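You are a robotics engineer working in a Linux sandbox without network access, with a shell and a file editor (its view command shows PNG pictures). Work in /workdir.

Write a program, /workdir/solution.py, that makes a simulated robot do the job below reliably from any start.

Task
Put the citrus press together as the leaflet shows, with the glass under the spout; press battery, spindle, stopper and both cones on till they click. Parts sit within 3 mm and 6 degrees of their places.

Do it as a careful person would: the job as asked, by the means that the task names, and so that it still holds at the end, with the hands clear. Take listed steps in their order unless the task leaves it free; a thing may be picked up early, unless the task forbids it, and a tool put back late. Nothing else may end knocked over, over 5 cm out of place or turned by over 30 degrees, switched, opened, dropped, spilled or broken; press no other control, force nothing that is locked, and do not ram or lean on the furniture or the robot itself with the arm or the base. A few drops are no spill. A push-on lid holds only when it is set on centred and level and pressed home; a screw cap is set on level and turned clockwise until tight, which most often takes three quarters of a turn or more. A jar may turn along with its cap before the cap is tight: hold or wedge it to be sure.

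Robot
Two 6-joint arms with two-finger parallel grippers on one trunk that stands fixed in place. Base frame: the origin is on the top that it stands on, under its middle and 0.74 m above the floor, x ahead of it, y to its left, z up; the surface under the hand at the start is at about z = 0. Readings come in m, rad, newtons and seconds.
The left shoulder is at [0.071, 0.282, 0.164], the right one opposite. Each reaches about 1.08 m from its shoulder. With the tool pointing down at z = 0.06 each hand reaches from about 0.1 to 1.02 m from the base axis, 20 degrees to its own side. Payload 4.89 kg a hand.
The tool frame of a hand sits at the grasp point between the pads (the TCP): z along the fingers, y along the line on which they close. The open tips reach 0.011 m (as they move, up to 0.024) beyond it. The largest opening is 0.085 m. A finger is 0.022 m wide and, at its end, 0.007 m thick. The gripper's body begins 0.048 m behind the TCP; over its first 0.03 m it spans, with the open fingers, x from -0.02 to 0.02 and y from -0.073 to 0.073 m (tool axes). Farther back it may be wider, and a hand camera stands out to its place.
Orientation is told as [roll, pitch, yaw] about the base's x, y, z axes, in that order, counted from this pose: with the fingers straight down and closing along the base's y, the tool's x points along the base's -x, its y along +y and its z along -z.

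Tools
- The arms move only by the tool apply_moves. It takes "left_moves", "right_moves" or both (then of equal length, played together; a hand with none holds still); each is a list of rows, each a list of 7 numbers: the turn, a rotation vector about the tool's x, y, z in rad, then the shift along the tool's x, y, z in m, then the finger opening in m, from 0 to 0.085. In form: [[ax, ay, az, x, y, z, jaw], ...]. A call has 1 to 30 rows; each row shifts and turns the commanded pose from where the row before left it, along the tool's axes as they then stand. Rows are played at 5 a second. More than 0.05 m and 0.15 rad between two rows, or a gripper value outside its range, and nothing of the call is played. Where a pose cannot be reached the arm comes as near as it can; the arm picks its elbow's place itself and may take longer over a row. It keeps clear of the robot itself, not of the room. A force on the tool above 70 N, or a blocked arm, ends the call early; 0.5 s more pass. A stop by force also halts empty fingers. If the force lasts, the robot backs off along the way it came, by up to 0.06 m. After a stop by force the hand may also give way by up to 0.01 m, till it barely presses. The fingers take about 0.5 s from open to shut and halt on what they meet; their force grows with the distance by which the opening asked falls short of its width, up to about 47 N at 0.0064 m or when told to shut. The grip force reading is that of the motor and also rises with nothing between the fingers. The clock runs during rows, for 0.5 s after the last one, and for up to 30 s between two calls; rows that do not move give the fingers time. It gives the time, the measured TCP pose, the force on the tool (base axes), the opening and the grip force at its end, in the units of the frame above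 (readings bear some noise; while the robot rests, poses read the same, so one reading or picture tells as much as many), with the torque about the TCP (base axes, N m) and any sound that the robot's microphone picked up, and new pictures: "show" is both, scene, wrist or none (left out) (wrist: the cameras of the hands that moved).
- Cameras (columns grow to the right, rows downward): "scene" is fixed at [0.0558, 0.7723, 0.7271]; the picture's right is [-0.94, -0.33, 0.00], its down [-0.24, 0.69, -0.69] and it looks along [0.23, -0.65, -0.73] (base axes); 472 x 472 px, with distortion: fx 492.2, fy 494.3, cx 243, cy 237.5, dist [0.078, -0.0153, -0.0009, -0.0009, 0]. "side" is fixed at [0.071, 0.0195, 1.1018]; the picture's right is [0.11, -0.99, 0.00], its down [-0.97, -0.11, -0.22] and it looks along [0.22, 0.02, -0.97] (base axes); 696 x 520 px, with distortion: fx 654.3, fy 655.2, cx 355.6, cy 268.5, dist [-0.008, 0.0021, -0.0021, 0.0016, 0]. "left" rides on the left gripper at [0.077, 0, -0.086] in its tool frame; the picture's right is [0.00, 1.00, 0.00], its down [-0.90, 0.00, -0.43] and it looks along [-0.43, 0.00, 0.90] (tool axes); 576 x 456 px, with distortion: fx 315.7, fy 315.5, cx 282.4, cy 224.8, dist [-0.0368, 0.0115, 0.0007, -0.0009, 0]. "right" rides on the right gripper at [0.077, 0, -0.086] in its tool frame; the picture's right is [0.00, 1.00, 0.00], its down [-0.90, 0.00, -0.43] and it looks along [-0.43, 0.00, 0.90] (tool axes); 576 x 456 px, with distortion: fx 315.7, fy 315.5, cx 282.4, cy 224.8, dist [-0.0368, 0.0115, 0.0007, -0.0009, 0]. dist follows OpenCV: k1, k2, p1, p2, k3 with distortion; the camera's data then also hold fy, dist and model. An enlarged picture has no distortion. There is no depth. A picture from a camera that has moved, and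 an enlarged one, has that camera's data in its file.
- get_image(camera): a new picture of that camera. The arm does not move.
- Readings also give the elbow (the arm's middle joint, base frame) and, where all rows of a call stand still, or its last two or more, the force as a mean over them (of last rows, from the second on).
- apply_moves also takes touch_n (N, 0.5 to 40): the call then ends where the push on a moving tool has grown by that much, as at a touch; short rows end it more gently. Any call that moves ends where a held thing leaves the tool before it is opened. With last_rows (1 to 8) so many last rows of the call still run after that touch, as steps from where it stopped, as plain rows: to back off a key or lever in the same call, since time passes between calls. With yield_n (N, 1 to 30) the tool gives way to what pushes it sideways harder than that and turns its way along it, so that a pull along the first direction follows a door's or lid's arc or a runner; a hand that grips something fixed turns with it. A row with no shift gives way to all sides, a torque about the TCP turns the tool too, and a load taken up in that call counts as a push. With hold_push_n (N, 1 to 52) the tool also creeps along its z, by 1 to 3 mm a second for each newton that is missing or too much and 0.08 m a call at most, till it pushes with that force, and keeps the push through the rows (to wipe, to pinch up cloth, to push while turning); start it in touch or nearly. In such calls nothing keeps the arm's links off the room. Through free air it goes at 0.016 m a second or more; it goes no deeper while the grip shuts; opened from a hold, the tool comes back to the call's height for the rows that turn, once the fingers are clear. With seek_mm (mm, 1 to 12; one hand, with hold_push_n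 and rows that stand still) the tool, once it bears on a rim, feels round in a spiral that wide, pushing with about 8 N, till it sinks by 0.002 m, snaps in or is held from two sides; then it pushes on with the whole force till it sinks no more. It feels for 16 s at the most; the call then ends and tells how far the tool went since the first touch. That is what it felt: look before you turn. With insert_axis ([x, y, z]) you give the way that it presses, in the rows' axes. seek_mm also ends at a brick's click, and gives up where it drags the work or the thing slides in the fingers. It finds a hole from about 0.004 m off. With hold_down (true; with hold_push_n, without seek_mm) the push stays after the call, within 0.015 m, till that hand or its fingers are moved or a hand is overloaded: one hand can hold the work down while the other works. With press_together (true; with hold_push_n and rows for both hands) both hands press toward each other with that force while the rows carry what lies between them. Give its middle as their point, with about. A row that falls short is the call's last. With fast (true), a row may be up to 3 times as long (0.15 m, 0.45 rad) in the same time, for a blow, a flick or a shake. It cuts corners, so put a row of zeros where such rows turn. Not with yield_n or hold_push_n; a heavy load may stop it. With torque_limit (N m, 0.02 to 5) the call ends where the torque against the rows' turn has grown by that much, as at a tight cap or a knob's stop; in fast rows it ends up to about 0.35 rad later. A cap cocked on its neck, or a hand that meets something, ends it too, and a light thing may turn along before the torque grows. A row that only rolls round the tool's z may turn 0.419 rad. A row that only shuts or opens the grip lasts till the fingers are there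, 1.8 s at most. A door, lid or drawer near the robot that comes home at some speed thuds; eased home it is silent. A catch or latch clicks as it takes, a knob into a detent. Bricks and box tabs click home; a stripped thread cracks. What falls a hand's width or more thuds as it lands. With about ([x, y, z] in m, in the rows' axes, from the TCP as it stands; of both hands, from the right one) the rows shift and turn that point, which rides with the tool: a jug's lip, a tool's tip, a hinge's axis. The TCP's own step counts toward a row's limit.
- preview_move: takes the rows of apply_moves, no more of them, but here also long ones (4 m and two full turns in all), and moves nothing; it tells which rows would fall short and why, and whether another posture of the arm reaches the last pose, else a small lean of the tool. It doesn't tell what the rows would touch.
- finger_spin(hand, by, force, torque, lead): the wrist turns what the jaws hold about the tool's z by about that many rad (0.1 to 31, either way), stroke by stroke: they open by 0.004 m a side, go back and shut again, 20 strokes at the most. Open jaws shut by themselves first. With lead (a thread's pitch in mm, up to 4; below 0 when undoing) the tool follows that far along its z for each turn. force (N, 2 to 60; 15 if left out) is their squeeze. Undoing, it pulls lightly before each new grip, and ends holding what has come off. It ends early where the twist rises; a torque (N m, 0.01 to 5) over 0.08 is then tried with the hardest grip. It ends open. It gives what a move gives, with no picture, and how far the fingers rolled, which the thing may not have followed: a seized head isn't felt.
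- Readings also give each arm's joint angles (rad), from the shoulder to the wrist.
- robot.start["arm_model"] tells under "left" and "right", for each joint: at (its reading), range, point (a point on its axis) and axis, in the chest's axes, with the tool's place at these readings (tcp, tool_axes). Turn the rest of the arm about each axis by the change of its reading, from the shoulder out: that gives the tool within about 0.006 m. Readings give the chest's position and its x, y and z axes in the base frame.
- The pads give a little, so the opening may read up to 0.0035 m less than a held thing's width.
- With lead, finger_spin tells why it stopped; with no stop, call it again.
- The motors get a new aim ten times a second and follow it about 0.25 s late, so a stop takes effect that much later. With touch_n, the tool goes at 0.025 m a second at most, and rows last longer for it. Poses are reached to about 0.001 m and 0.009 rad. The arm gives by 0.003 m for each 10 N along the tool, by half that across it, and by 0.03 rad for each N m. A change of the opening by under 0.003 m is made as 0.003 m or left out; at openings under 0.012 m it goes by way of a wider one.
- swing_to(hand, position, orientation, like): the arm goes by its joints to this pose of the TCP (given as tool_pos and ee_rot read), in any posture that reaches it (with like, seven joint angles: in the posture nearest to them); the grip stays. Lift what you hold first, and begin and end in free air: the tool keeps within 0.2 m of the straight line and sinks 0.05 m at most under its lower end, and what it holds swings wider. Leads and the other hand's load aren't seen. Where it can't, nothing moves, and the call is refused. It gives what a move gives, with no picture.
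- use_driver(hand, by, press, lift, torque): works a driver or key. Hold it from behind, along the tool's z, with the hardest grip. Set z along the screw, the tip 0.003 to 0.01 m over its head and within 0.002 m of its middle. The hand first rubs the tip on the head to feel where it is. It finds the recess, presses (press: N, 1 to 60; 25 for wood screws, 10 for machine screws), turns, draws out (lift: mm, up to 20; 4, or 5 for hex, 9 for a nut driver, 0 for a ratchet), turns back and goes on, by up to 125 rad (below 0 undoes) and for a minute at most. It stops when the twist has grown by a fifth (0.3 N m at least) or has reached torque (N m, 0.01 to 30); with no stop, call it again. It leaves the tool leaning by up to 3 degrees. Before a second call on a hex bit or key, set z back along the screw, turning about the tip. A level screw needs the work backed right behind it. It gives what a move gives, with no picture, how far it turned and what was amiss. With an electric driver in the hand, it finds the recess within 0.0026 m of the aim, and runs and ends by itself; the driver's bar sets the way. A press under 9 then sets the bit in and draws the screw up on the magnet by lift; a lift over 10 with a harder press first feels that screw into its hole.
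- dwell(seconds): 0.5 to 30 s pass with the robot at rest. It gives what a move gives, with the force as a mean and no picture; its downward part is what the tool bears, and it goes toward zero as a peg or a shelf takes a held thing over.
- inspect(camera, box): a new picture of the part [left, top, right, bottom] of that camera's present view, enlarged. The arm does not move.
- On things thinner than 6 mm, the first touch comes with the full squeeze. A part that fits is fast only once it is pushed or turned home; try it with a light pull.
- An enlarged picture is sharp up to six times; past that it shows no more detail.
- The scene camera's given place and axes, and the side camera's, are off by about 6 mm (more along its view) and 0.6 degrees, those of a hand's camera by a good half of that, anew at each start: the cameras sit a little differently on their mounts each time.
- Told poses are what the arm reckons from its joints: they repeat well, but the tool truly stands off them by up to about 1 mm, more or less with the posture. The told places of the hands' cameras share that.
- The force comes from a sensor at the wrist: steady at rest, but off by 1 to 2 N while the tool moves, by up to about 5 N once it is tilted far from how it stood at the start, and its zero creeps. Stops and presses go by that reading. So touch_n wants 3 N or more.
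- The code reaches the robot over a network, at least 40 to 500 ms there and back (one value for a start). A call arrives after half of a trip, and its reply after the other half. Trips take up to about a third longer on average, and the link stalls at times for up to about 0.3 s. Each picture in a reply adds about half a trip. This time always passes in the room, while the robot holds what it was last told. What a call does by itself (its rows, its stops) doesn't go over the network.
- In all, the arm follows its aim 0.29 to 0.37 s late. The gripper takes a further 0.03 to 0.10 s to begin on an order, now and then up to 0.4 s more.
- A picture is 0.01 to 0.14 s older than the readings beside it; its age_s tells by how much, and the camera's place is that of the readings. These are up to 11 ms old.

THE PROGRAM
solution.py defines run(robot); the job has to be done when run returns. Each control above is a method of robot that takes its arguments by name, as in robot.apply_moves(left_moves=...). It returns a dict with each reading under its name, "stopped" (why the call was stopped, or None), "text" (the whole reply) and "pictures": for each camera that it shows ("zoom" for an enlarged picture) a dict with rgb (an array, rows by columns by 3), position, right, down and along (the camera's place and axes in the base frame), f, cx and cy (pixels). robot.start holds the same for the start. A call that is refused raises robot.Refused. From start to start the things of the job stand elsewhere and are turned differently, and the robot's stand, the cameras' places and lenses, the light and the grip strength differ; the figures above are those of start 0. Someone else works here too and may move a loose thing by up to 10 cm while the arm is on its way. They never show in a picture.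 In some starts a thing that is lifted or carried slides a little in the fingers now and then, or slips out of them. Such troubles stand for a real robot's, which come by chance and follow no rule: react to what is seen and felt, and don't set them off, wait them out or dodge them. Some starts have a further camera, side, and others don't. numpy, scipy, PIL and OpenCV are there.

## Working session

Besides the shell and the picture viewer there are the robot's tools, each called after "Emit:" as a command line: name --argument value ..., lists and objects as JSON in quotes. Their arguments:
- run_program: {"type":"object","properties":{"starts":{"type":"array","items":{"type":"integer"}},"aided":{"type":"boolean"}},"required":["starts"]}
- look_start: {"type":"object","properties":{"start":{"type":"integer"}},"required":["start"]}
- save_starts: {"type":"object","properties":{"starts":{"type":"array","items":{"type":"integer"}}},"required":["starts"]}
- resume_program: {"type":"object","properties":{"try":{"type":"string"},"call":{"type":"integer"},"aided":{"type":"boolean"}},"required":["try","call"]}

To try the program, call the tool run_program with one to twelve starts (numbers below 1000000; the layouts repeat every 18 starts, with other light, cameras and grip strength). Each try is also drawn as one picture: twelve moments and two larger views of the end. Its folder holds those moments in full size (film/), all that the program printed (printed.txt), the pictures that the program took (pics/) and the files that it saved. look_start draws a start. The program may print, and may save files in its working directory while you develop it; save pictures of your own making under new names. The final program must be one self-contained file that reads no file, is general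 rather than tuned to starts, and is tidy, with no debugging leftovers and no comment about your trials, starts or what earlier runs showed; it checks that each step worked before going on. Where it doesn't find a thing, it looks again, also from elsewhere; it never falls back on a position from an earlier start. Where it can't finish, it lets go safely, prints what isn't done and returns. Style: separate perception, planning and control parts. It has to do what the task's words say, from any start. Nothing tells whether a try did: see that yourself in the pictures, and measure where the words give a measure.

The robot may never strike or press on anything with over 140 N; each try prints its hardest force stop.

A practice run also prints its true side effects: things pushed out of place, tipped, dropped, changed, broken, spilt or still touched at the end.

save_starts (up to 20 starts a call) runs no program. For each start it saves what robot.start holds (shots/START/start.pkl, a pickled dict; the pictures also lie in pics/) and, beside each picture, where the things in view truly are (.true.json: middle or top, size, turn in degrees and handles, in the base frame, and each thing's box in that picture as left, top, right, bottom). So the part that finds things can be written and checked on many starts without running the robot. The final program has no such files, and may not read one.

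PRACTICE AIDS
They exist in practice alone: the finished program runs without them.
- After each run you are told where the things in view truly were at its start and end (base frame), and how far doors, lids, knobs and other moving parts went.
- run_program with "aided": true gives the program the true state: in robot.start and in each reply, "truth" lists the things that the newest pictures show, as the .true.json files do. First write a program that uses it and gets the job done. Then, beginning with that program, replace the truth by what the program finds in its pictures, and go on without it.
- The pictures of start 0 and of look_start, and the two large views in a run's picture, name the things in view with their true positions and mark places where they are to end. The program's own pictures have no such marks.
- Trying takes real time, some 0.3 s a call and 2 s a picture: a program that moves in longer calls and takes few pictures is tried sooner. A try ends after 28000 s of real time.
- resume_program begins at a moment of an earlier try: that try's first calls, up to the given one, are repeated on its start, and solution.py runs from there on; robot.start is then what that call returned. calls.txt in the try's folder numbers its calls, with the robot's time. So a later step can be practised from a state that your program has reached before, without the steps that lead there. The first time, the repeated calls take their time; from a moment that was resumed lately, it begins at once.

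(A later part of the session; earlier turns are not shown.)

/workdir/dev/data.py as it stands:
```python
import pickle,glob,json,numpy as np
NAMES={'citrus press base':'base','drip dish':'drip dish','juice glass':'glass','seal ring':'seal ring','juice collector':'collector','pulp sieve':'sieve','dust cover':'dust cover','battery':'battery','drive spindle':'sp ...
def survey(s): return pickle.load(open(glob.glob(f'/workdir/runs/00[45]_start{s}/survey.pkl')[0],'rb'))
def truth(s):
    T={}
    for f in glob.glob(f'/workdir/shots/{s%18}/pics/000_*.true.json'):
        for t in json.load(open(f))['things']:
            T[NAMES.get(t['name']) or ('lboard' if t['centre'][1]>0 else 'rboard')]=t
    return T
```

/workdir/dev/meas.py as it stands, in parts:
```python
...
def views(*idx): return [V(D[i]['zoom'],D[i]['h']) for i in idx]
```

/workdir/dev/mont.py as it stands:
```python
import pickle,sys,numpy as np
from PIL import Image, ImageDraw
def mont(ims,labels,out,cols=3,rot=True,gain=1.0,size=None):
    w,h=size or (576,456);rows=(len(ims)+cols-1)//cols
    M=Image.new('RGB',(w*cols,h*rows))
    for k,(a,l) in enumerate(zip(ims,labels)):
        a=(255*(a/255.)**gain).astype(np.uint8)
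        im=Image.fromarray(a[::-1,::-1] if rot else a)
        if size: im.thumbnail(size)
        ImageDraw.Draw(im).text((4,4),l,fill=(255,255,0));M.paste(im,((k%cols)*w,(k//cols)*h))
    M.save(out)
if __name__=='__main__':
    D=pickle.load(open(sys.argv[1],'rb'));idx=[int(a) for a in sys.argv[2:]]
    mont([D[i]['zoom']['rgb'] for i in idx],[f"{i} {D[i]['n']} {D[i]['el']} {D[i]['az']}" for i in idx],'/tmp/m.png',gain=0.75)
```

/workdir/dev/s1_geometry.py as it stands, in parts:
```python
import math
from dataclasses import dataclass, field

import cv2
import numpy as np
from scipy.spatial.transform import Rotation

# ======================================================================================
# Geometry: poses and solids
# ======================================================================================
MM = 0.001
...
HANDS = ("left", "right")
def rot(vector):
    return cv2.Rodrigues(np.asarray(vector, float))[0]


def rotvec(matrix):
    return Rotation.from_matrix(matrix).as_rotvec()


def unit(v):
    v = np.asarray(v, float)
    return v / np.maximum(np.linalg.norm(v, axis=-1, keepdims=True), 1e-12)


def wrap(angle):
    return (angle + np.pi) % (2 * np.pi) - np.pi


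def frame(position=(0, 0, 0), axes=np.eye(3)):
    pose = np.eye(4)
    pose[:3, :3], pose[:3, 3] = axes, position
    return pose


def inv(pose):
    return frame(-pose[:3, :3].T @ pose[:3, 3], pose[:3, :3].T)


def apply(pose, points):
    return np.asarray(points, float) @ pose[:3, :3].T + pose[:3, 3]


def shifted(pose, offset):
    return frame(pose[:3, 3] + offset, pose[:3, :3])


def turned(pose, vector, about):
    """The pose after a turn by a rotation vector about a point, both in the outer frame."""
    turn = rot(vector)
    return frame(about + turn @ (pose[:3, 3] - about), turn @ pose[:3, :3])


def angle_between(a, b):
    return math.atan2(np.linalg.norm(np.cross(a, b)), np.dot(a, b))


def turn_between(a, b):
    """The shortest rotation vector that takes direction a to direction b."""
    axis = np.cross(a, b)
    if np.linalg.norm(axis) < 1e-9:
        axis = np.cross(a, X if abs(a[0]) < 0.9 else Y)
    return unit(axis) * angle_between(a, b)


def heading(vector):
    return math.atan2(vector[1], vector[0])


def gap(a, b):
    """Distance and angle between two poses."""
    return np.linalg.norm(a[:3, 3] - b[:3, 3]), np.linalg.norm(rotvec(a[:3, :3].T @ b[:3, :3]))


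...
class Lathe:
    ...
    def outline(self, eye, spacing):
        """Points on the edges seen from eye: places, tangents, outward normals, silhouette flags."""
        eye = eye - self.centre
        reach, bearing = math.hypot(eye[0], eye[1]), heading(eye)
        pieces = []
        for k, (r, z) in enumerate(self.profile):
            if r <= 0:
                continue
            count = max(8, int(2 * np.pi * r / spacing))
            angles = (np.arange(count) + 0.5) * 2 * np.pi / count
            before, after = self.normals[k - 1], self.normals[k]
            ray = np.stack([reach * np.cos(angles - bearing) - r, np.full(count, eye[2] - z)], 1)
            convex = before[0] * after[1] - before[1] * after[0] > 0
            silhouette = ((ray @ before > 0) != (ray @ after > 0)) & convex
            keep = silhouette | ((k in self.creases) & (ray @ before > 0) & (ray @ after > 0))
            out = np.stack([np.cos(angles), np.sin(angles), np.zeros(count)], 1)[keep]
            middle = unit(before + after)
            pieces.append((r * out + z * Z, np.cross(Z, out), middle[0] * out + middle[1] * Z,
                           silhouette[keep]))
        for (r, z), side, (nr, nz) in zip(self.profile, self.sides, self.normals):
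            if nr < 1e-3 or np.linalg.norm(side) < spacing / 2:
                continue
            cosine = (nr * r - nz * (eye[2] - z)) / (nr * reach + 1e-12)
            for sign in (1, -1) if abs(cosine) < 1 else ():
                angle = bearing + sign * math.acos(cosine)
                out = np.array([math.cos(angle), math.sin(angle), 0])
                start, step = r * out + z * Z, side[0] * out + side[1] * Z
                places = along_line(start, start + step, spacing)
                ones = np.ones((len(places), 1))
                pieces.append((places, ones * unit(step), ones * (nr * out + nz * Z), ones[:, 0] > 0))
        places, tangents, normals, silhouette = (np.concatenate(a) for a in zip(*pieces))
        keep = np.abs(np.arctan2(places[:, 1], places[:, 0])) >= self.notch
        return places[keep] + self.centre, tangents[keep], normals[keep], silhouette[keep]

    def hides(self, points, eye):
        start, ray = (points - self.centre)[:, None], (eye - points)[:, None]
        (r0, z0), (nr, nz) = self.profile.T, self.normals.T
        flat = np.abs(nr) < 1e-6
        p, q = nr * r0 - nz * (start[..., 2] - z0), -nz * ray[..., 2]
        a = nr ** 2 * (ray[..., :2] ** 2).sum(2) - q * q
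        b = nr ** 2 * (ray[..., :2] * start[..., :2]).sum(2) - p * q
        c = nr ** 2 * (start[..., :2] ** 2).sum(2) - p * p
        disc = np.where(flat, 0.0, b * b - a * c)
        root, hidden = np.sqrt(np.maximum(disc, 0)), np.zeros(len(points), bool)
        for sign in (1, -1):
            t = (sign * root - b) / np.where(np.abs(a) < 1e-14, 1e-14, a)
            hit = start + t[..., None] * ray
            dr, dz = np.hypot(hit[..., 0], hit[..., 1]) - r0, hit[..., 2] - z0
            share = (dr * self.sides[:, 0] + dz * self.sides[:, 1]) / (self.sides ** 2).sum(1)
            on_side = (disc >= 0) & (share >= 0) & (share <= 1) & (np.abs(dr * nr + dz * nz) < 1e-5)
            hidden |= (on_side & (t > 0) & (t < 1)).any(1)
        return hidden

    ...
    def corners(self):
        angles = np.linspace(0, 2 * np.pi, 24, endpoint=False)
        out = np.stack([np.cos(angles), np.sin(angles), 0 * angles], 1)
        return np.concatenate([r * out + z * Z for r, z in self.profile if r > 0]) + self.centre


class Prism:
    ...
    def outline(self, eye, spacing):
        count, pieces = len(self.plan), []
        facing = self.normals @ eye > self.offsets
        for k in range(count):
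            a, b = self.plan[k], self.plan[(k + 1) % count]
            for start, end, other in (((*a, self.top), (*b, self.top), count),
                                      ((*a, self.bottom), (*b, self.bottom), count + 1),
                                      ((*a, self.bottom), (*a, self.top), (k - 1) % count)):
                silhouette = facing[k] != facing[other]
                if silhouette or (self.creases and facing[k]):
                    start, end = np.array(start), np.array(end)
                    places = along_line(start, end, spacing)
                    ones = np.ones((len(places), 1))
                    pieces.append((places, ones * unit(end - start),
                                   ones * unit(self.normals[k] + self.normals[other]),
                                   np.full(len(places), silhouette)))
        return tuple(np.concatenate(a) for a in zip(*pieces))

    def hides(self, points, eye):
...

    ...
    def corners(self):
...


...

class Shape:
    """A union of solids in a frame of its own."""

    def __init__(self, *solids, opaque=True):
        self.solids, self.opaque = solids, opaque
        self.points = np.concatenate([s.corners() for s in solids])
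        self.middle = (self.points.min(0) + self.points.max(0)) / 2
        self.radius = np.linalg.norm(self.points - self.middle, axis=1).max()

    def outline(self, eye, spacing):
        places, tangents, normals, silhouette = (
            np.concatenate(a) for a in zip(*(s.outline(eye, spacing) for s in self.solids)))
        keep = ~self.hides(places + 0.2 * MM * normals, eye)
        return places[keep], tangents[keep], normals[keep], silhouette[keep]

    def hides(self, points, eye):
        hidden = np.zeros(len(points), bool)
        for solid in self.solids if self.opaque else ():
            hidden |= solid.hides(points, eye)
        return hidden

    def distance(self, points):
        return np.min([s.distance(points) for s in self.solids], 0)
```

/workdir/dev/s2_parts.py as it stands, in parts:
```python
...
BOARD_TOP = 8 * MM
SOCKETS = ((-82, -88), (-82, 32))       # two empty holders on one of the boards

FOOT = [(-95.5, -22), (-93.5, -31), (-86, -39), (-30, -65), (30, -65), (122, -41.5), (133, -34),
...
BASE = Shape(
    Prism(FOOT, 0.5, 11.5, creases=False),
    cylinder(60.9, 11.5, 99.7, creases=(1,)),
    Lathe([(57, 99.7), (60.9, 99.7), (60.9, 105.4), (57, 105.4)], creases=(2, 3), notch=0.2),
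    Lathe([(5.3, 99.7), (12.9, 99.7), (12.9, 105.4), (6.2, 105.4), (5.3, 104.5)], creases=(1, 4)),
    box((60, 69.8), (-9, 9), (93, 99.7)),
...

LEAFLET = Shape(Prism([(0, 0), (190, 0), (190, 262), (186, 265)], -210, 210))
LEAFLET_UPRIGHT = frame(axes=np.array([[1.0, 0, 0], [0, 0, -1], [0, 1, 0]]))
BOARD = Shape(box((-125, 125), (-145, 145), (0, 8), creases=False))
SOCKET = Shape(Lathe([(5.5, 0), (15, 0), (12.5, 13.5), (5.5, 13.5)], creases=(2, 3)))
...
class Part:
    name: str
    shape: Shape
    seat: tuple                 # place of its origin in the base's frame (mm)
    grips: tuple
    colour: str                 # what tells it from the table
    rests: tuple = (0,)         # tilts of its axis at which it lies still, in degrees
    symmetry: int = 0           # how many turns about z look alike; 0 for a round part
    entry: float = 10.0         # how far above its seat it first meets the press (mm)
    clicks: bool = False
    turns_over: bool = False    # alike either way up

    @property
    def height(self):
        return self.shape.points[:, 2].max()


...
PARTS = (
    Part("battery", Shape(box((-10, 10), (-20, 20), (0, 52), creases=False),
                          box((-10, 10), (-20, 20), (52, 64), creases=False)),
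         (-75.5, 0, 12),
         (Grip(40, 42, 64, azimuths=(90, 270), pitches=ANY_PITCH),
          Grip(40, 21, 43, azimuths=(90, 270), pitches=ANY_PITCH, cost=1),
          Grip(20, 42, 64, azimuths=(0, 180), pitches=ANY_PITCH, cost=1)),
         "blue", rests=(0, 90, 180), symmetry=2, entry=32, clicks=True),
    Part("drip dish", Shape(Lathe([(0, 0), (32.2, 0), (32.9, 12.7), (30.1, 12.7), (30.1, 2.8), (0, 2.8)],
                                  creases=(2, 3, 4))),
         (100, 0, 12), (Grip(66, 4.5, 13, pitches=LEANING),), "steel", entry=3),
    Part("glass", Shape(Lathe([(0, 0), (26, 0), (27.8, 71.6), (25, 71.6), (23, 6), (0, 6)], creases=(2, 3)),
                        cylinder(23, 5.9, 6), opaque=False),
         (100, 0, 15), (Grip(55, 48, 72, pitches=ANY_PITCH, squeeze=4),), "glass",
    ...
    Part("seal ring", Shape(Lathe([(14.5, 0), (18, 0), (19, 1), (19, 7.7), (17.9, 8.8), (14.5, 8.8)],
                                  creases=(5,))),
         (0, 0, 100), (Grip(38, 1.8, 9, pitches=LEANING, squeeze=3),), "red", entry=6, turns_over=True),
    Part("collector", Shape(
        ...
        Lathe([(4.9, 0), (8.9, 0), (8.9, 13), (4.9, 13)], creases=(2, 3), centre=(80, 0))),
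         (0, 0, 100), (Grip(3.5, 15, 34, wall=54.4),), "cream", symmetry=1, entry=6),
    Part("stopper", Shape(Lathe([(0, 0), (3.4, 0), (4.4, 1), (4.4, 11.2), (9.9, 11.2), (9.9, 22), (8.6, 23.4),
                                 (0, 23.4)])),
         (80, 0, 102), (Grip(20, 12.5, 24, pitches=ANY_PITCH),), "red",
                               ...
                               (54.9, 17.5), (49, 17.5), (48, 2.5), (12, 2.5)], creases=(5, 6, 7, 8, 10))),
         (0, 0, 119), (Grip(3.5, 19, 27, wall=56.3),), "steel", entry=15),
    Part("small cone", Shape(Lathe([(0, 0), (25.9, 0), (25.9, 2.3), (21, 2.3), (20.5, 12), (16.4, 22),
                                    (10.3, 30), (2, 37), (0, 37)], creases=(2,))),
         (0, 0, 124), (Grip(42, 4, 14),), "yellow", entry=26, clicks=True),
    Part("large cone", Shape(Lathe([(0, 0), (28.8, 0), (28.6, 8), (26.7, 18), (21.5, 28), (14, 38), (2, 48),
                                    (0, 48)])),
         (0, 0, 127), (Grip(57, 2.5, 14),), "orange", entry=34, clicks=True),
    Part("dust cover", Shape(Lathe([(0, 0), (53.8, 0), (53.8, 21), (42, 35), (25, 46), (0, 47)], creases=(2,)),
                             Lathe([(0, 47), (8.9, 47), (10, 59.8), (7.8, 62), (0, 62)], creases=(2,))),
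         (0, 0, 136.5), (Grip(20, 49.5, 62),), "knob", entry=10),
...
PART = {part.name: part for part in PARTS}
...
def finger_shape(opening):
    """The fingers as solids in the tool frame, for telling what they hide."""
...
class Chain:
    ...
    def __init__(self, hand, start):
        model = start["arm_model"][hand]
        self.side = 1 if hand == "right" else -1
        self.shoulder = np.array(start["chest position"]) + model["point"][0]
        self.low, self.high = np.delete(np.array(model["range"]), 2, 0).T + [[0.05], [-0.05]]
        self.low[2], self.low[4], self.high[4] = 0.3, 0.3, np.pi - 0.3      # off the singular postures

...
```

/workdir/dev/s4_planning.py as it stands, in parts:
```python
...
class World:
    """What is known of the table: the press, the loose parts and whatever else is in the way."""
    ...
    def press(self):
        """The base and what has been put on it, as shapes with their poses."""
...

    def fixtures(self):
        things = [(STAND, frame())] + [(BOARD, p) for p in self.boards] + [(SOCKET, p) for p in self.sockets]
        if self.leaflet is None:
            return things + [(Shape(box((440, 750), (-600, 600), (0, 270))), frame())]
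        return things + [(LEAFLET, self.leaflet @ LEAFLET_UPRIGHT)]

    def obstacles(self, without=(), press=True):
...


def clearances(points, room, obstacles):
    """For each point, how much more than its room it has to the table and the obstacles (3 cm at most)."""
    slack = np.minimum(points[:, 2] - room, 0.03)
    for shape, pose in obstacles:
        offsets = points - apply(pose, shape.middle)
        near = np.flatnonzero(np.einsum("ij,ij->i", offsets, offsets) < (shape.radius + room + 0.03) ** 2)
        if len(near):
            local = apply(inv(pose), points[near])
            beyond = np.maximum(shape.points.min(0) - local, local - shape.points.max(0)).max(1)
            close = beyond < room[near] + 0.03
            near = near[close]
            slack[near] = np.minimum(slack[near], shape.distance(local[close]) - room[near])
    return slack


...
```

```bash
cd /workdir/dev; python3 - <<'E'
import re
s=open('s1_geometry.py').read()
s=s.replace('''from dataclasses import dataclass, field

import cv2
import numpy as np
from scipy.spatial.transform import Rotation
''','''from dataclasses import dataclass
from functools import cached_property

import cv2
import numpy as np
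from scipy.optimize import least_squares
from scipy.spatial.transform import Rotation
''')
s=s.replace('''places, tangents, outward normals, silhouette flags."""''','''places, tangents and outward normals."""''')
s=s.replace('''            pieces.append((r * out + z * Z, np.cross(Z, out), middle[0] * out + middle[1] * Z,
                           silhouette[keep]))''','''            pieces.append((r * out + z * Z, out[:, [1, 0, 2]] * [-1, 1, 0], middle[0] * out + middle[1] * Z))''')
s=s.replace('''ones * (nr * out + nz * Z), ones[:, 0] > 0))
        places, tangents, normals, silhouette = (np.concatenate(a) for a in zip(*pieces))''','''ones * (nr * out + nz * Z)))
        places, tangents, normals = (np.concatenate(a) for a in zip(*pieces))''')
s=s.replace('''return places[keep] + self.centre, tangents[keep], normals[keep], silhouette[keep]''','''return places[keep] + self.centre, tangents[keep], normals[keep]''')
s=s.replace('''                silhouette = facing[k] != facing[other]
                if silhouette or (self.creases and facing[k]):''','''                if facing[k] != facing[other] or (self.creases and facing[k]):''')
s=s.replace('''                                   ones * unit(self.normals[k] + self.normals[other]),
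                                   np.full(len(places), silhouette)))''','''                                   ones * unit(self.normals[k] + self.normals[other])))''')
a=s.index('class Shape:');b=s.index('    def hides',a)
s=s[:a]+'''class Shape:
    """A union of solids in a frame of its own. tints names the colours of its first solids."""

    def __init__(self, *solids, tints=(), clear=()):
        self.solids, self.tints = solids, tints
        self.opaque = [solid for k, solid in enumerate(solids) if k not in clear]
        self.points = np.concatenate([s.corners() for s in solids])
        self.low, self.high = self.points.min(0), self.points.max(0)
        self.middle = (self.low + self.high) / 2
        self.radius = np.linalg.norm(self.points - self.middle, axis=1).max()

    def outline(self, eye, spacing):
        """Points on the visible edges: places, tangents, outward normals and the solid of each."""
        pieces = [solid.outline(eye, spacing) for solid in self.solids]
        owners = np.repeat(np.arange(len(pieces)), [len(piece[0]) for piece in pieces])
        places, tangents, normals = (np.concatenate(a) for a in zip(*pieces))
        keep = ~self.hides(places + 0.2 * MM * normals, eye)
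        return places[keep], tangents[keep], normals[keep], owners[keep]

'''+s[b:]
s=s.replace('for solid in self.solids if self.opaque else ():','for solid in self.opaque:')
open('s1_geometry.py','w').write(s)

s=open('s2_parts.py').read()
s=s.replace('''SOCKETS = ((-82, -88), (-82, 32))       # two empty holders on one of the boards
''','')
s=s.replace('''-210, 210))''','''-210, 210), tints=("plain",))''')
s=s.replace('''(0, 8), creases=False))''','''(0, 8), creases=False), tints=("plain",))''')
s=s.replace('''    colour: str                 # what tells it from the table
''','')
s=s.replace('''(52, 64), creases=False)),''','''(52, 64), creases=False), tints=("blue", "dark")),''').replace('''"blue", rests=''','''rests=''')
s=s.replace(''' "steel", entry=3)''',''' entry=3)''').replace('opaque=False','clear=(0, 1)').replace(''' "glass",\n''','\n').replace(''' "steel",\n''','\n')
s=s.replace('''creases=(5,))),''','''creases=(5,)), tints=("red",)),''').replace(''' "red", entry=6''',''' entry=6''').replace(''' "cream",''','')
s=s.replace('''(0, 23.4)])),''','''(0, 23.4)]), tints=("red",)),''').replace(''' "red",\n''','\n').replace(''' "steel", entry=15''',' entry=15')
s=s.replace('''(0, 37)], creases=(2,))),''','''(0, 37)], creases=(2,)), tints=("yellow",)),''').replace(''' "yellow", entry''',' entry')
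s=s.replace('''(0, 48)])),''','''(0, 48)]), tints=("orange",)),''').replace(''' "orange", entry''',' entry').replace(''' "knob",''','')
s=s.replace('''(0, 62)], creases=(2,))),''','''(0, 62)], creases=(2,)),
                             clear=(0,)),''')
open('s2_parts.py','w').write(s)
s=open('s4_planning.py').read()
s=s.replace('shape.points.min(0) - local, local - shape.points.max(0)','shape.low - local, local - shape.high')
open('s4_planning.py','w').write(s)
E
cat > s3_perception.py <<'E'


# ======================================================================================
# Perception: pictures of the hand cameras, and shapes fitted to their edges
# ======================================================================================

def ramp(values, start, end):
    return np.clip((values - start) / (end - start), 0, 1)


# How much a pixel is of a colour, from its log brightness and its log red and log blue over green.
TINTS = {
    "red": lambda light, r, b: ramp(r + b, 0.15, 0.55),
    "yellow": lambda light, r, b: ramp(b, -0.5, -0.75) * ramp(r + 0.31 * b, 0.06, -0.06),
    "orange": lambda light, r, b: ramp(b, -0.5, -0.7) * ramp(r + 0.31 * b, -0.06, 0.06),
    "blue": lambda light, r, b: ramp(b - r, 0.36, 0.56),
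    "dark": lambda light, r, b: ramp(light - np.median(light), 0.3, -0.3) * ramp(b - r, 0.56, 0.36),
    "plain": lambda light, r, b: ramp(b - r, -0.34, -0.16),
}
VIVID = ("red", "yellow", "orange", "blue")


def sample(image, pixels):
    """The image's values at an array of pixel places."""
    flat = np.float32(pixels).reshape(-1, pixels.shape[-2], 2)
    values = cv2.remap(image, flat, None, cv2.INTER_LINEAR, borderMode=cv2.BORDER_REPLICATE)
    return values.reshape(*pixels.shape[:-1], *image.shape[2:])


def edge_energy(tensor, normals):
    """From a structure tensor: the squared contrast across an edge with this normal, and along it."""
    nx, ny = normals[..., 0], normals[..., 1]
    across = tensor[..., 0] * nx * nx + 2 * tensor[..., 1] * nx * ny + tensor[..., 2] * ny * ny
    return across, tensor[..., 0] + tensor[..., 2] - across


class Mount:
    """How a hand's camera truly sits, against its told place."""

    def __init__(self):
        self.correction = frame()

    def calibrate(self, views):
        """Find the correction that makes the rays to matching features meet."""
        finder, matcher = cv2.SIFT_create(2500, contrastThreshold=0.012), cv2.BFMatcher()
        features = []
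        for view in views:
            points, codes = finder.detectAndCompute(cv2.cvtColor(view.rgb, cv2.COLOR_RGB2GRAY), view.open_area)
            if len(points) > 10:
                pixels = np.array([point.pt for point in points]) - 0.25
                features.append((view, np.c_[(pixels - view.centre) / view.focal, np.ones(len(pixels))], codes))

        def meet(correction, a, b, rays_a, rays_b):
            a, b = a.told @ correction, b.told @ correction
            rays_a, rays_b = rays_a @ a[:3, :3].T, rays_b @ b[:3, :3].T
            sides = np.stack([rays_a, -rays_b, unit(np.cross(rays_a, rays_b))], 2)
            lengths = np.linalg.inv(sides) @ (b[:3, 3] - a[:3, 3])
            return lengths[:, 2] / MM, a[:3, 3] + rays_a * lengths[:, :1]

        pairs = []
        for k, (a, rays_a, codes_a) in enumerate(features):
            for b, rays_b, codes_b in features[:k]:
                found = [m for m, n in matcher.knnMatch(codes_a, codes_b, 2) if m.distance < 0.75 * n.distance]
                if len(found) >= 6 and gap(a.told, b.told)[0] > 0.03:
                    first, second = rays_a[[m.queryIdx for m in found]], rays_b[[m.trainIdx for m in found]]
                    misses, places = meet(frame(), a, b, first, second)
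                    keep = np.flatnonzero((np.abs(misses) < 15) & (np.abs(places[:, 2] - 0.05) < 0.08))[:80]
                    pairs.append((a, b, first[keep], second[keep]))
        if sum(len(pair[2]) for pair in pairs) < 30:
            return

        def correction(v):
            return frame(v[:3] * 2.5 * MM, rot(v[3:] * 0.006))

        def misfit(v):
            return np.concatenate([meet(correction(v), *pair)[0] for pair in pairs] + [0.2 * v])

        rough = least_squares(misfit, np.zeros(6), loss="soft_l1", f_scale=1.0)
        self.correction = correction(least_squares(misfit, rough.x, loss="cauchy", f_scale=0.4).x)


@dataclass
class Outline:
    """Where a shape's edges should lie in a picture."""
    places: np.ndarray
    pixels: np.ndarray
    normals: np.ndarray         # outward, in the picture
    outward: np.ndarray         # the same directions in space
    grain: np.ndarray           # the size of a pixel there
    owners: np.ndarray


class View:
    """An undistorted picture of a hand's camera."""

    BINS = 8

    def __init__(self, picture, mount, tool, opening):
        self.rgb, self.mount = np.ascontiguousarray(picture["rgb"]), mount
        self.focal, self.centre = picture["f"], np.array([picture["cx"], picture["cy"]])
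        self.size = np.array(self.rgb.shape[1::-1])
        axes = np.stack([picture["right"], picture["down"], picture["along"]], 1)
        self.told = frame(picture["position"], Rotation.from_matrix(axes).as_matrix())
        self.tool, self.opening = tool, opening
        self.tint_maps = {}

    @property
    def pose(self):
        return self.told @ self.mount.correction

    def project(self, points):
        local = apply(inv(self.pose), points)
        depth = np.maximum(local[..., 2:], 0.01)
        return local[..., :2] / depth * self.focal + self.centre, depth[..., 0]

    def shows(self, pixels):
        """Which pixels are in the picture and not on the fingers."""
        inside = ((pixels > 3) & (pixels < self.size - 4)).all(-1)
        columns, rows = np.moveaxis(np.where(inside[..., None], pixels, 0).astype(int), -1, 0)
        return inside & (self.open_area[rows, columns] > 0)

    def covered_by(self, things):
        """The pixels that these shapes, taken solid by solid as convex, may cover."""
        mask = np.zeros(self.rgb.shape[:2], np.uint8)
        for shape, pose in things:
            for solid in shape.solids:
                pixels = np.clip(self.project(apply(pose, solid.corners()))[0], -1e4, 1e4)
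                cv2.fillConvexPoly(mask, cv2.convexHull(pixels.astype(np.int32)), 255)
        return mask

    @cached_property
    def open_area(self):
        return 255 - self.covered_by([(finger_shape(self.opening), self.tool)])

    @cached_property
    def tensor(self):
        tone = cv2.GaussianBlur(np.log(np.float32(self.rgb) + 25), (0, 0), 0.7)
        light = tone.mean(2, keepdims=True)
        tone = np.concatenate([light, 1.2 * (tone - light)], 2)
        dx, dy = (cv2.Scharr(tone, -1, *order, scale=1 / 32) for order in ((1, 0), (0, 1)))
        tensor = np.stack([(dx * dx).sum(2), (dx * dy).sum(2), (dy * dy).sum(2)], 2)
        return tensor / (4 * np.median(tensor[..., 0] + tensor[..., 2]) + 2e-5)

    @cached_property
    def responses(self):
        """For each direction of the normal, how plainly an edge runs within a few pixels."""
        tensor, layers = cv2.GaussianBlur(self.tensor, (0, 0), 1.0), []
        for angle in np.arange(self.BINS) * np.pi / self.BINS:
            across, along = edge_energy(tensor, np.float32([math.cos(angle), math.sin(angle)]))
            layer = np.maximum(across - 2 * along, 0) / (across + along + 1)
            layers.append(cv2.GaussianBlur(cv2.dilate(layer, np.ones((3, 3))), (0, 0), 1.0))
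        return np.array(layers, np.float16)

    @cached_property
    def colours(self):
        tone = np.log(cv2.GaussianBlur(np.float32(self.rgb), (0, 0), 1.0) + 6)
        return tone.mean(2), tone[..., 0] - tone[..., 1], tone[..., 2] - tone[..., 1]

    def tint(self, name):
        if name not in self.tint_maps:
            self.tint_maps[name] = np.float32(TINTS[name](*self.colours))
        return self.tint_maps[name]

    def outline(self, shape, pose, spacing, hiders=()):
        eye = self.pose[:3, 3]
        places, tangents, normals, owners = shape.outline(apply(inv(pose), eye), spacing)
        places, tangents, normals = apply(pose, places), tangents @ pose[:3, :3].T, normals @ pose[:3, :3].T
        pixels, depth = self.project(places)
        keep = self.shows(pixels)
        for other, at in hiders:
            rays, centre = unit(eye - places), apply(at, other.middle) - places
            near = np.flatnonzero(keep & (np.linalg.norm(np.cross(rays, centre), axis=1) < other.radius))
            if len(near):
                lifted = places[near] + 1.0 * MM * rays[near] + 0.3 * MM * normals[near]
                keep[near] = ~other.hides(apply(inv(at), lifted), apply(inv(at), eye))
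        outward = unit(np.cross(tangents, places - eye))
        outward *= np.where((outward * normals).sum(1) < 0, -1, 1)[:, None]
        across = unit(self.project(places + 0.1 * MM * outward)[0] - pixels)
        return Outline(*(a[keep] for a in (places, pixels, across, outward, depth / self.focal, owners)))

    def colour_match(self, shape, outline, pixels, offset):
        """How well the colours on both sides of edges at pixels (..., outline points, 2) suit the shape."""
        match = np.ones(pixels.shape[:-1], np.float32)
        steps = outline.normals * np.maximum(offset / outline.grain, 2.5)[:, None]
        for owner, name in enumerate(shape.tints):
            own = outline.owners == owner
            if own.any():
                inner, outer = (sample(self.tint(name), pixels[..., own, :] + s * steps[own]) for s in (-1, 1))
                match[..., own] = 0.1 + 0.9 * np.maximum(inner - 0.6 * outer, 0)
        return match

    def edges_near(self, shape, outline, reach, most=6):
        """The strongest edges across each outline point: their offsets outward, and their strengths."""
        steps = np.arange(-1 - math.ceil(reach / outline.grain.min() / 0.7), 0)
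        steps = 0.7 * np.r_[steps, 0, -steps[::-1]]
        pixels = outline.pixels + steps[:, None, None] * outline.normals
        sideways = 1.5 * outline.normals[:, ::-1] * [1, -1]
        tensor = sum(sample(self.tensor, pixels + s * sideways) for s in (-1, 0, 1)) / 3
        across, along = edge_energy(tensor, outline.normals)
        before, here, after = np.sqrt(np.maximum([across[:-2], across[1:-1], across[2:]], 0))
        strength = (np.maximum(across - 2 * along, 0) / (across + along + 1))[1:-1]
        strength *= (here >= before) & (here > after) & self.shows(pixels[1:-1])
        strength *= self.colour_match(shape, outline, pixels[1:-1], 1.0 * MM)
        offsets = steps[1:-1, None] + 0.35 * (before - after) / np.minimum(before - 2 * here + after, -1e-6)
        best = np.argsort(-strength, axis=0)[:most]
        return (np.take_along_axis(offsets, best, 0) * outline.grain).T, np.take_along_axis(strength, best, 0).T


@dataclass
class Fit:
    pose: np.ndarray
    score: float                # the share of the outline that lies on edges
    count: int = 0              # how many outline points were in view


def freedom(shift, turn, axes=np.eye(3)):
    """How far a pose may be off (one sigma) along and about these axes, as columns of twists."""
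    twists = np.zeros((6, 6))
    twists[:3, :3], twists[3:, 3:] = axes * np.array(shift) * MM, axes * np.radians(turn)
    return twists[:, np.abs(twists).sum(0) > 0]


def fit(shape, start, views, twists, hiders=()):
    """The pose near start at which the shape's outline lies best on the edges of the views."""
    middle = apply(start, shape.middle)
    spacing = np.clip(shape.radius / 14, 1 * MM, 8 * MM)
    sway = (np.linalg.norm(twists[:3], axis=0) + shape.radius * np.linalg.norm(twists[3:], axis=0)).max()
    free = twists.shape[1]
    state = np.zeros(free + 2 * len(views))     # the pose, then a slight shift of each picture
    random = np.random.default_rng(0)
    score, count = 0.0, 0

    def posed():
        twist = twists @ state[:free]
        return shifted(turned(start, twist[3:], middle), twist[:3])

    for reach, scatter in ((min(2 * sway, 16 * MM), 0.9), (min(sway, 5 * MM), 0.25), (1.5 * MM, 0)):
        pose, reach, blocks = posed(), max(reach, 1.5 * MM), []
        for k, view in enumerate(views):
            outline = view.outline(shape, pose, spacing, hiders)
            if len(outline.places) > 5:
                slopes = np.zeros((len(outline.places), len(state)))
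                levers = np.cross(outline.places - apply(pose, shape.middle), outline.outward)
                slopes[:, :free] = np.c_[outline.outward, levers] @ twists
                here = slopes @ state
                slopes[:, free + 2 * k:free + 2 * k + 2] = outline.normals * 0.2 * MM * (len(views) > 1)
                offsets, strengths = view.edges_near(shape, outline, reach + 2 * outline.grain.max())
                blocks.append((slopes, offsets + here[:, None], strengths, outline.grain))
        if not blocks:
            return Fit(start, 0.0)
        slopes, offsets, strengths, grain = (np.float32(np.concatenate(a)) for a in zip(*blocks))
        states = np.tile(state, (24 if scatter else 1, 1))
        states[1:, :free] += scatter * random.normal(size=(len(states) - 1, free))
        for tolerance in np.geomspace(max(reach / 6, 0.5 * MM), 0.3 * MM, 8):
            sigma = np.hypot(tolerance, 0.7 * grain)
            misses = offsets - np.float32(states @ slopes.T)[..., None]
            votes = strengths * np.exp(-0.5 * (misses / sigma[:, None]) ** 2)
            total = votes.sum(2)
            weights = 0.3 * total / (total + 0.15) / sigma ** 2
            pull = weights * (votes * misses).sum(2) / (total + 1e-9)
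            normal = (slopes.T * weights[:, None]) @ slopes + np.eye(len(state))
            states += np.linalg.solve(normal, (pull @ slopes - states)[..., None])[..., 0]
        support = votes.max(2).sum(1)
        best = np.argmax(support - 0.5 * (states ** 2).sum(1))
        state, score, count = states[best], support[best] / len(slopes), len(slopes)
    return Fit(posed(), float(score), count)


def sweep(shape, poses, views, reach, step=3 * MM):
    """Slide each pose over the table by up to reach. Returns the best of each, the best first."""
    ticks = np.arange(-reach, reach + step / 2, step)
    shifts = np.stack([*np.meshgrid(ticks, ticks), np.zeros((len(ticks),) * 2)], 2).reshape(-1, 3)
    spacing, found = np.clip(shape.radius / 7, 2 * MM, 20 * MM), []
    for pose in poses:
        total, count, most = np.zeros(len(shifts)), np.zeros(len(shifts)), 1
        for view in views:
            pixel, depth = view.project(apply(pose, shape.middle))
            if (np.abs(pixel - view.size / 2) > view.size / 2 + 0.5 * shape.radius / depth * view.focal).any():
                continue
            outline = view.outline(shape, pose, spacing)
            if len(outline.places) < 6:
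                continue
            pixels = view.project(outline.places + shifts[:, None])[0]
            shown = view.shows(pixels)
            columns, rows = np.moveaxis(np.where(shown[..., None], pixels + 0.5, 0).astype(int), -1, 0)
            bins = np.round(np.arctan2(*outline.normals.T[::-1]) / np.pi * View.BINS).astype(int) % View.BINS
            match = view.colour_match(shape, outline, pixels, 2.5 * MM)
            total += (view.responses[bins, rows, columns] * match * shown).sum(1)
            count, most = count + shown.sum(1), max(most, len(bins))
        scores = total / (count + 0.6 * most + 10)
        found.append(Fit(shifted(pose, shifts[scores.argmax()]), scores.max()))
    return sorted(found, key=lambda f: -f.score)


def distinct(fits, shape, apart, most):
    """The best fits that lie apart from each other."""
    kept = []
    for one in sorted(fits, key=lambda f: -f.score):
        middle = apply(one.pose, shape.middle)
        if len(kept) < most and all(np.linalg.norm(middle - apply(k.pose, shape.middle)) > apart for k in kept):
            kept.append(one)
    return kept


def grid(area, step):
    """Places on the table that cover area = (x from, x to, y from, y to)."""
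    xs, ys = (np.arange(a + step / 2, b + step / 2, step) for a, b in (area[:2], area[2:]))
    return np.stack([*np.meshgrid(xs, ys, indexing="ij"), np.zeros((len(xs), len(ys)))], 2)


def peaks(views, layers, area, height, size, most):
    """The places at a height where the views agree that their layers are high over a patch of this size."""
    step = 3 * MM
    places = grid(area, step) + height * Z
    total, count = np.zeros(places.shape[:2]), np.zeros(places.shape[:2])
    for view, layer in zip(views, layers):
        pixels = view.project(places)[0]
        shown = view.shows(pixels)
        total += np.sqrt(cv2.GaussianBlur(sample(layer, pixels) * shown, (0, 0), size / 3 / step)) * shown
        count += shown
    level = cv2.GaussianBlur(total / (count + 0.7), (0, 0), 1.5)
    tops = (level == cv2.dilate(level, np.ones((11, 11)))) & (level > max(0.4 * level.max(), 0.03))
    return list(places[tops][np.argsort(-level[tops])][:most])


def resting(shape, axes, place, floor):
    """The pose with these axes that has its middle over place and its lowest point on the floor."""
    origin = place - axes @ shape.middle
    return frame([*origin[:2], floor - (shape.points @ axes[2]).min()], axes)


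def rest_axes(part, tilts=None, step=15):
    """The ways a part can lie on a level top."""
    found = []
    for tilt in part.rests if tilts is None else tilts:
        upright = tilt in (0, 180)
        span = 360 if not upright else 360 // part.symmetry if part.symmetry else 1
        for roll in (0, 90) if part.symmetry == 2 and not upright else (0,):
            found += [Rotation.from_euler("zyz", [roll, tilt, yaw], degrees=True).as_matrix()
                      for yaw in range(0, span, step)]
    return found
E
cat > load.py <<'E'
import sys,types,pickle,time
def load(*files):
    m=types.ModuleType('sol');sys.modules['sol']=m
    for f in files: exec(compile(open('/workdir/dev/'+f).read(),f,'exec'),m.__dict__)
    return m
import glob,os
M=load(*[os.path.basename(f) for f in sorted(glob.glob('/workdir/dev/s[1-9]*_*.py'))])
globals().update({k:v for k,v in M.__dict__.items() if not k.startswith('__')})
from data import *
np.set_printoptions(precision=2,suppress=True,linewidth=170)
def survey_views(s,cache=True):
    mounts={h:Mount() for h in HANDS};V=[]
    for d in survey(s): v=View(d['p'],mounts[d['h']],d['T'],d['jaw']);v.h=d['h'];V.append(v)
    f=f'/tmp/cal{s}.pkl'
    if cache and os.path.exists(f):
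        for h,c in pickle.load(open(f,'rb')).items(): mounts[h].correction=c
    else:
        for h in HANDS: mounts[h].calibrate([v for v in V if v.h==h])
        pickle.dump({h:mounts[h].correction for h in HANDS},open(f,'wb'))
    return V
def draw(v,things,col=(0,255,0),im=None):
    im=v.rgb.copy() if im is None else im
    for sh,T in things:
        for p in v.outline(sh,T,max(0.0015,sh.radius/40)).pixels: cv2.circle(im,(int(p[0]*8),int(p[1]*8)),5,col,-1,cv2.LINE_AA,3)
    return im
E
cat > t.py <<'E'
from load import *
E={}
for s in range(18,36):
    t0=time.time();V=survey_views(s,False);T=truth(s);t1=time.time()
    out=[]
    for n in ('sieve','drip dish','seal ring','stopper','small cone','large cone','glass','dust cover'):
        t=T[n];p=PART[n]
        if t['tilt']>2: continue
        for h in HANDS:
            vs=[v for v in V if v.h==h and v.shows(v.project(np.array(t['centre']))[0][None])[0]]
            if len(vs)<3: continue
            f=fit(p.shape,frame(np.array(t['centre'])-p.shape.middle),vs,freedom((3,3,3),(0,0,0)))
            e=(apply(f.pose,p.shape.middle)-t['centre'])/MM;E.setdefault(n,[]).append([*e,f.score]);out.append((h,e))
    print(s,round(t1-t0,1),round(time.time()-t1,1),[(h,np.median([e for g,e in out if g==h],0)) for h in HANDS],[np.r_[v.mount.correction[:3,3]/MM,np.degrees(rotvec(v.mount.correction[:3,:3]))] for v in V[:1]])
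for n,e in E.items(): print(n,np.mean(e,0),np.std(e,0),np.min(e,0)[3])
E
python3 t.py
```

```text
18 1.1 0.8 [('left', array([ 0.92, -0.03, -0.53])), ('right', array([ 0.38,  0.58, -1.43]))] [array([-1.81, -0.34, -1.11,  0.33, -0.35, -0.05])]
19 1.0 0.9 [('left', array([ 0.05, -0.83, -2.53])), ('right', array([-0.16, -1.62, -1.33]))] [array([-1.9 ,  0.56,  4.27, -0.  ,  0.29,  0.15])]
20 1.2 0.6 [('left', array([-0.66, -0.28, -1.66])), ('right', array([-0.57,  0.67, -0.1 ]))] [array([ 1.39, -0.2 ,  2.17, -0.34,  0.33, -0.45])]
21 1.0 0.8 [('left', array([-1.13, -0.39, -1.19])), ('right', array([-0.9 ,  0.05,  0.26]))] [array([-0.8 , -1.17,  2.07, -0.24, -0.13,  0.37])]
22 1.1 0.6 [('left', array([-0.85, -0.23, -0.38])), ('right', array([-0.34,  1.28, -0.55]))] [array([ 1.38, -3.15, -1.5 ,  0.2 , -0.05,  0.2 ])]
23 1.0 0.9 [('left', array([-1.58, -0.62, -1.63])), ('right', array([0.19, 0.17, 0.01]))] [array([-2.64,  3.51,  2.56, -0.  , -0.  ,  0.01])]
24 1.1 0.7 [('left', array([-0.61, -0.83, -0.87])), ('right', array([-0.19,  0.43, -1.85]))] [array([ 0.19,  1.73, -0.24, -0.27,  0.43,  0.17])]
25 1.0 0.8 [('left', array([ 1.18,  0.29, -1.78])), ('right', array([ 1.4 , -0.08, -0.06]))] [array([ 0.88,  4.47, -1.5 , -0.12,  0.35, -0.17])]
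26 1.2 0.9 [('left', array([ 0.77, -1.08, -1.51])), ('right', array([ 0.95, -0.02, -1.33]))] [array([-0.98,  2.89,  0.81, -0.41,  0.17, -0.2 ])]
27 1.2 0.7 [('left', array([-1.04, -1.62, -1.44])), ('right', array([-0.05, -0.59,  0.52]))] [array([-0.24, -2.57, -6.01,  0.08,  0.1 ,  0.12])]
28 1.1 0.7 [('left', array([-1.99, -1.72, -1.91])), ('right', array([-1.07, -0.28, -0.74]))] [array([-3.94, -1.95,  4.42, -0.44, -0.16,  0.44])]
29 1.1 0.8 [('left', array([ 0.08,  1.69, -1.13])), ('right', array([0.16, 1.  , 0.7 ]))] [array([ 0.43, -0.09,  1.47, -0.23,  0.19,  0.26])]
30 1.1 0.7 [('left', array([-0.16,  0.06, -1.74])), ('right', array([ 0.52, -0.87, -1.47]))] [array([ 1.25,  2.14,  3.6 , -0.39, -0.15, -0.12])]
31 1.1 0.5 [('left', array([-0.44, -0.28, -2.23])), ('right', array([-1.54,  0.56,  1.46]))] [array([ 0.19, -3.63,  7.22, -0.26, -0.1 , -0.05])]
32 0.9 0.7 [('left', array([ 1.12, -0.83, -1.45])), ('right', array([ 0.06, -0.21, -0.52]))] [array([-0.81,  1.82,  1.08,  0.01,  0.17, -0.  ])]
33 1.2 0.6 [('left', array([-0.98,  0.86, -1.09])), ('right', array([-0.55, -0.  , -0.81]))] [array([ 0.38,  1.62,  2.99, -0.3 , -0.1 , -0.01])]
34 1.0 0.8 [('left', array([-2.3 ,  0.21, -0.05])), ('right', array([-0.43, -0.12, -0.16]))] [array([-0.42,  4.84, -1.32,  0.19,  0.21, -0.26])]
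35 0.9 0.9 [('left', array([-0.8 ,  0.28, -1.5 ])), ('right', array([-1.15,  0.89, -0.91]))] [array([ 2.08, -2.36,  0.65,  0.09, -0.15,  0.12])]
sieve [-0.68 -0.34 -1.64  0.58] [0.96 0.87 0.75 0.04] 0.5203256976932729
drip dish [-0.04  0.37 -0.96  0.62] [0.66 0.72 0.83 0.04] 0.5386853683250339
stopper [-0.33 -0.13 -1.09  0.81] [1.05 0.79 0.64 0.05] 0.6849690023840002
small cone [-0.08  0.15 -0.87  0.61] [0.54 0.71 1.2  0.06] 0.42987688722680767
large cone [-0.22  0.02 -0.65  0.54] [0.79 0.73 0.86 0.06] 0.43340507182386806
glass [-0.4   0.08 -0.12  0.48] [0.92 0.74 0.82 0.08] 0.3359995260010073
dust cover [-0.14 -0.16  2.23  0.48] [0.8  0.7  0.89 0.08] 0.32523775108521213
seal ring [-0.28 -0.41 -1.38  0.72] [1.16 0.89 0.61 0.05] 0.6415725522693314
```

```bash
cd /workdir/dev; cat >> s3_perception.py <<'E'


TABLE = (0.07, 0.58, -0.66, 0.62)       # where things may stand: x from, x to, y from, y to
LEVEL = freedom((3, 3, 2), (0, 0, 5))
ASKEW = freedom((3, 3, 3), (9, 9, 7))
SURE = 0.27                             # the least score at which a fit is believed


def around(place, reach):
    return (max(place[0] - reach, TABLE[0]), min(place[0] + reach, TABLE[1]), place[1] - reach, place[1] + reach)


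def scan(shape, views, area, floor, yaws=(0,), most=4, tile=0.064):
    """The likeliest places of an upright shape anywhere in the area."""
    poses = [resting(shape, rot(math.radians(yaw) * Z), place, floor)
             for place in grid(area, tile).reshape(-1, 3) for yaw in yaws]
    return distinct(sweep(shape, poses, views, tile / 2, 4 * MM), shape, shape.radius / 2, most)


def best_fit(shape, starts, views, twists, hiders=()):
    fits = [fit(shape, start.pose, views, twists, hiders) for start in starts]
    return max(fits, key=lambda f: f.score, default=Fit(frame(), 0.0))


def find_base(views, area=TABLE):
    body = Shape(*BASE.solids[1:4])
    starts = [Fit(rough.pose @ frame(axes=rot(yaw * Z)), 0)
              for rough in scan(body, views, area, body.low[2], most=2) for yaw in np.radians(range(0, 360, 8))]
    return best_fit(BASE, sweep(BASE, [s.pose for s in starts], views, 3 * MM)[:3], views, LEVEL)


def find_fixtures(views, world):
    """Put the boards, their sockets and the leaflet into the world."""
    hiders = world.press()
    starts = scan(BOARD, views, (0.22, 0.44, -0.52, 0.5), 0, yaws=(-9, -3, 3, 9), tile=0.11)
    fits = distinct([fit(BOARD, s.pose, views, LEVEL, hiders) for s in starts], BOARD, 0.25, 2)
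    world.boards = [f.pose for f in fits if f.score > SURE]
    starts = [s for board in world.boards for s in scan(SOCKET, views, around(board[:3, 3], 0.13), BOARD_TOP)]
    fits = distinct([fit(SOCKET, s.pose, views, LEVEL) for s in starts], SOCKET, 0.03, 4)
    world.sockets = [f.pose for f in fits if f.score > SURE]
    poses = [frame(place, rot(math.radians(yaw) * Z)) @ LEAFLET_UPRIGHT
             for place in grid((0.41, 0.62, -0.3, 0.3), 0.1).reshape(-1, 3) for yaw in (-8, -4, 0, 4, 8)]
    found = best_fit(LEAFLET, sweep(LEAFLET, poses, views, 0.05, 4 * MM)[:4], views, LEVEL, hiders)
    world.leaflet = found.pose if found.score > SURE else None


def settle(part, start, views, hiders=()):
    """Fit a loose part closely; it is taken to lie level unless a tilt fits clearly better."""
    askew = fit(part.shape, start, views, ASKEW, hiders)
    up = askew.pose[2, :3]
    options = [axes[2] for axes in rest_axes(part, step=360)]
    if part.symmetry == 2:
        options += [option * [-1, -1, 1] for option in options]
    elif not part.symmetry:
        options = [[*(unit(up[:2]) * math.hypot(*option[:2])), option[2]] for option in options]
    nearest = max(options, key=lambda option: up @ option)
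    levelled = turned(askew.pose, turn_between(askew.pose[:3, :3] @ nearest, Z), apply(askew.pose, part.shape.middle))
    level = fit(part.shape, levelled, views, LEVEL, hiders)
    return askew if askew.score > 1.08 * level.score else level


def find_part(part, views, known, area=TABLE):
    """The best guesses at a loose part in the area, the best first. known: the other things there."""
    shape = part.shape
    if shape.tints:
        layers = [view.tint(shape.tints[0]) for view in views]
    else:
        layers = [np.float32(view.responses.max(0)) ** 2 * (cv2.dilate(view.covered_by(known), None, iterations=3) == 0)
                  for view in views]
    places = peaks(views, layers, area, BOARD_TOP + min(part.height / 2, 10 * MM), 0.02, 4 if shape.tints else 8)
    if not shape.tints and part.rests[0] == 0:
        places = [apply(f.pose, shape.middle) for f in scan(shape, views, area, 6 * MM)]
    starts = []
    for place in places:
        for tilt in part.rests:
            poses = [resting(shape, axes, place, 6 * MM) for axes in rest_axes(part, [tilt])]
            starts += sweep(shape, poses, views, 15 * MM)[:2]
    starts.sort(key=lambda f: -f.score)
    fits = [settle(part, s.pose, views, known) for s in starts[:6] if s.score > 0.5 * starts[0].score]
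    return distinct([f for f in fits if -5 * MM < apply(f.pose, shape.points)[:, 2].min() < 14 * MM],
                    shape, shape.radius, 3)
E
sed -i 's/return things + \[(LEAFLET, self.leaflet @ LEAFLET_UPRIGHT)\]/return things + [(LEAFLET, self.leaflet)]/' s4_planning.py
cat > t.py <<'E'
from load import *
from mont import mont
for s in map(int,sys.argv[1:]):
    V=survey_views(s);T=truth(s);t0=time.time();w=World()
    b=find_base(V);w.base=b.pose;t1=time.time()
    print(s,'base %.2f'%b.score,(apply(b.pose,[.021,0,.053])-T['base']['centre'])/MM,round(np.degrees(wrap(heading(b.pose[:3,0])-np.radians(T['base']['yaw']))),1),'t%.1f'%(t1-t0))
    find_fixtures(V,w)
    print('  boards',[((p[:2,3]-T.get('lboard' if p[1,3]>0 else 'rboard',{'centre':[0,0]})['centre'][:2])/MM).round() for p in w.boards],'sockets',len(w.sockets),'leaflet',None if w.leaflet is None else ((apply(w.leaflet,LEAFLET.middle)-T['leaflet']['centre'])/MM).round(),'t%.1f'%(time.time()-t1))
    known=w.press()+([(LEAFLET,w.leaflet)] if w.leaflet is not None else [])
    for p in sorted(PARTS,key=lambda p:p.name=='spindle'):
        t1=time.time();t=T[p.name]
        F=find_part(p,V,known if p.name!='spindle' else known+[(PART[n].shape,q) for n,q in w.loose.items()])
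        if not F: print('  ',p.name,'NONE');continue
        f=F[0];w.loose[p.name]=f.pose;e=(apply(f.pose,p.shape.middle)-t['centre'])/MM;tl=np.degrees(angle_between(f.pose[:3,2],Z))
        print(f'  {p.name:11}',np.array([g.score for g in F]),e.round(),'tilt %.0f/%d'%(tl,t['tilt']),'t%.1f'%(time.time()-t1),'BAD' if np.abs(e).max()>5 or abs(tl-t['tilt'])>8 else '')
    mont([draw(v,w.obstacles()[1:]) for v in V],['']*12,f'/tmp/d{s}.png',cols=4,size=(480,380))
E
python3 t.py 18 22
```

```text
18 base 0.57 [0.5  0.46 0.13] 0.1 t8.7
  boards [array([ 1., -0.]), array([1., 1.])] sockets 3 leaflet [-1.  1.  4.] t7.5
  battery     [0.48] [-0.  0. -2.] tilt 90/90 t1.2 
  drip dish   [0.61 0.49 0.4 ] [ 1.  1. -2.] tilt 0/0 t5.0 
  glass       [0.49 0.25 0.2 ] [ 0.  1. -1.] tilt 0/0 t5.5 
  seal ring   [0.56] [ 1. -0.  0.] tilt 20/20 t0.4 
  collector   [0.66 0.35 0.34] [26. 14.  1.] tilt 0/0 t10.0 BAD
  stopper     [0.67] [1. 0. 0.] tilt 0/0 t1.5 
  sieve       [0.55 0.31] [ 1. -0. -1.] tilt 0/0 t7.3 
  small cone  [0.55] [ 0.  0. -1.] tilt 0/0 t0.4 
  large cone  [0.59] [ 1.  1. -1.] tilt 0/0 t0.3 
  dust cover  [0.41 0.39] [-31. 585.  -1.] tilt 0/0 t3.7 BAD
  spindle     [0.4  0.26 0.22] [1. 0. 1.] tilt 96/96 t4.4 
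22 base 0.56 [-0.82  0.89  0.11] 0.1 t9.0
  boards [array([-0.,  1.]), array([-1.,  0.])] sockets 3 leaflet [-3.  1.  5.] t7.4
  battery     [0.52] [-0.  1. -1.] tilt 90/90 t0.9 
  drip dish   [0.55 0.55 0.2 ] [-0.  1. -1.] tilt 0/0 t4.7 
  glass       [0.29 0.23 0.15] [-80. 615.   6.] tilt 0/18 t5.5 BAD
  seal ring   [0.57] [-0. -0.  0.] tilt 19/19 t0.3 
  collector   [0.66 0.36 0.21] [27. 12.  0.] tilt 0/0 t10.3 BAD
  stopper     [0.78] [-1. -0.  0.] tilt 0/0 t1.1 
  sieve       [0.6  0.37] [-1. -0. -0.] tilt 0/0 t6.8 
  small cone  [0.65] [-0.  1. -1.] tilt 0/0 t0.3 
  large cone  [0.61] [-0.  1. -1.] tilt 0/0 t0.3 
  dust cover  [0.69 0.49 0.46] [186. 149.  -3.] tilt 8/0 t3.6 BAD
  spindle     [0.31 0.26 0.23] [-1.  1.  1.] tilt 96/96 t4.2 
```

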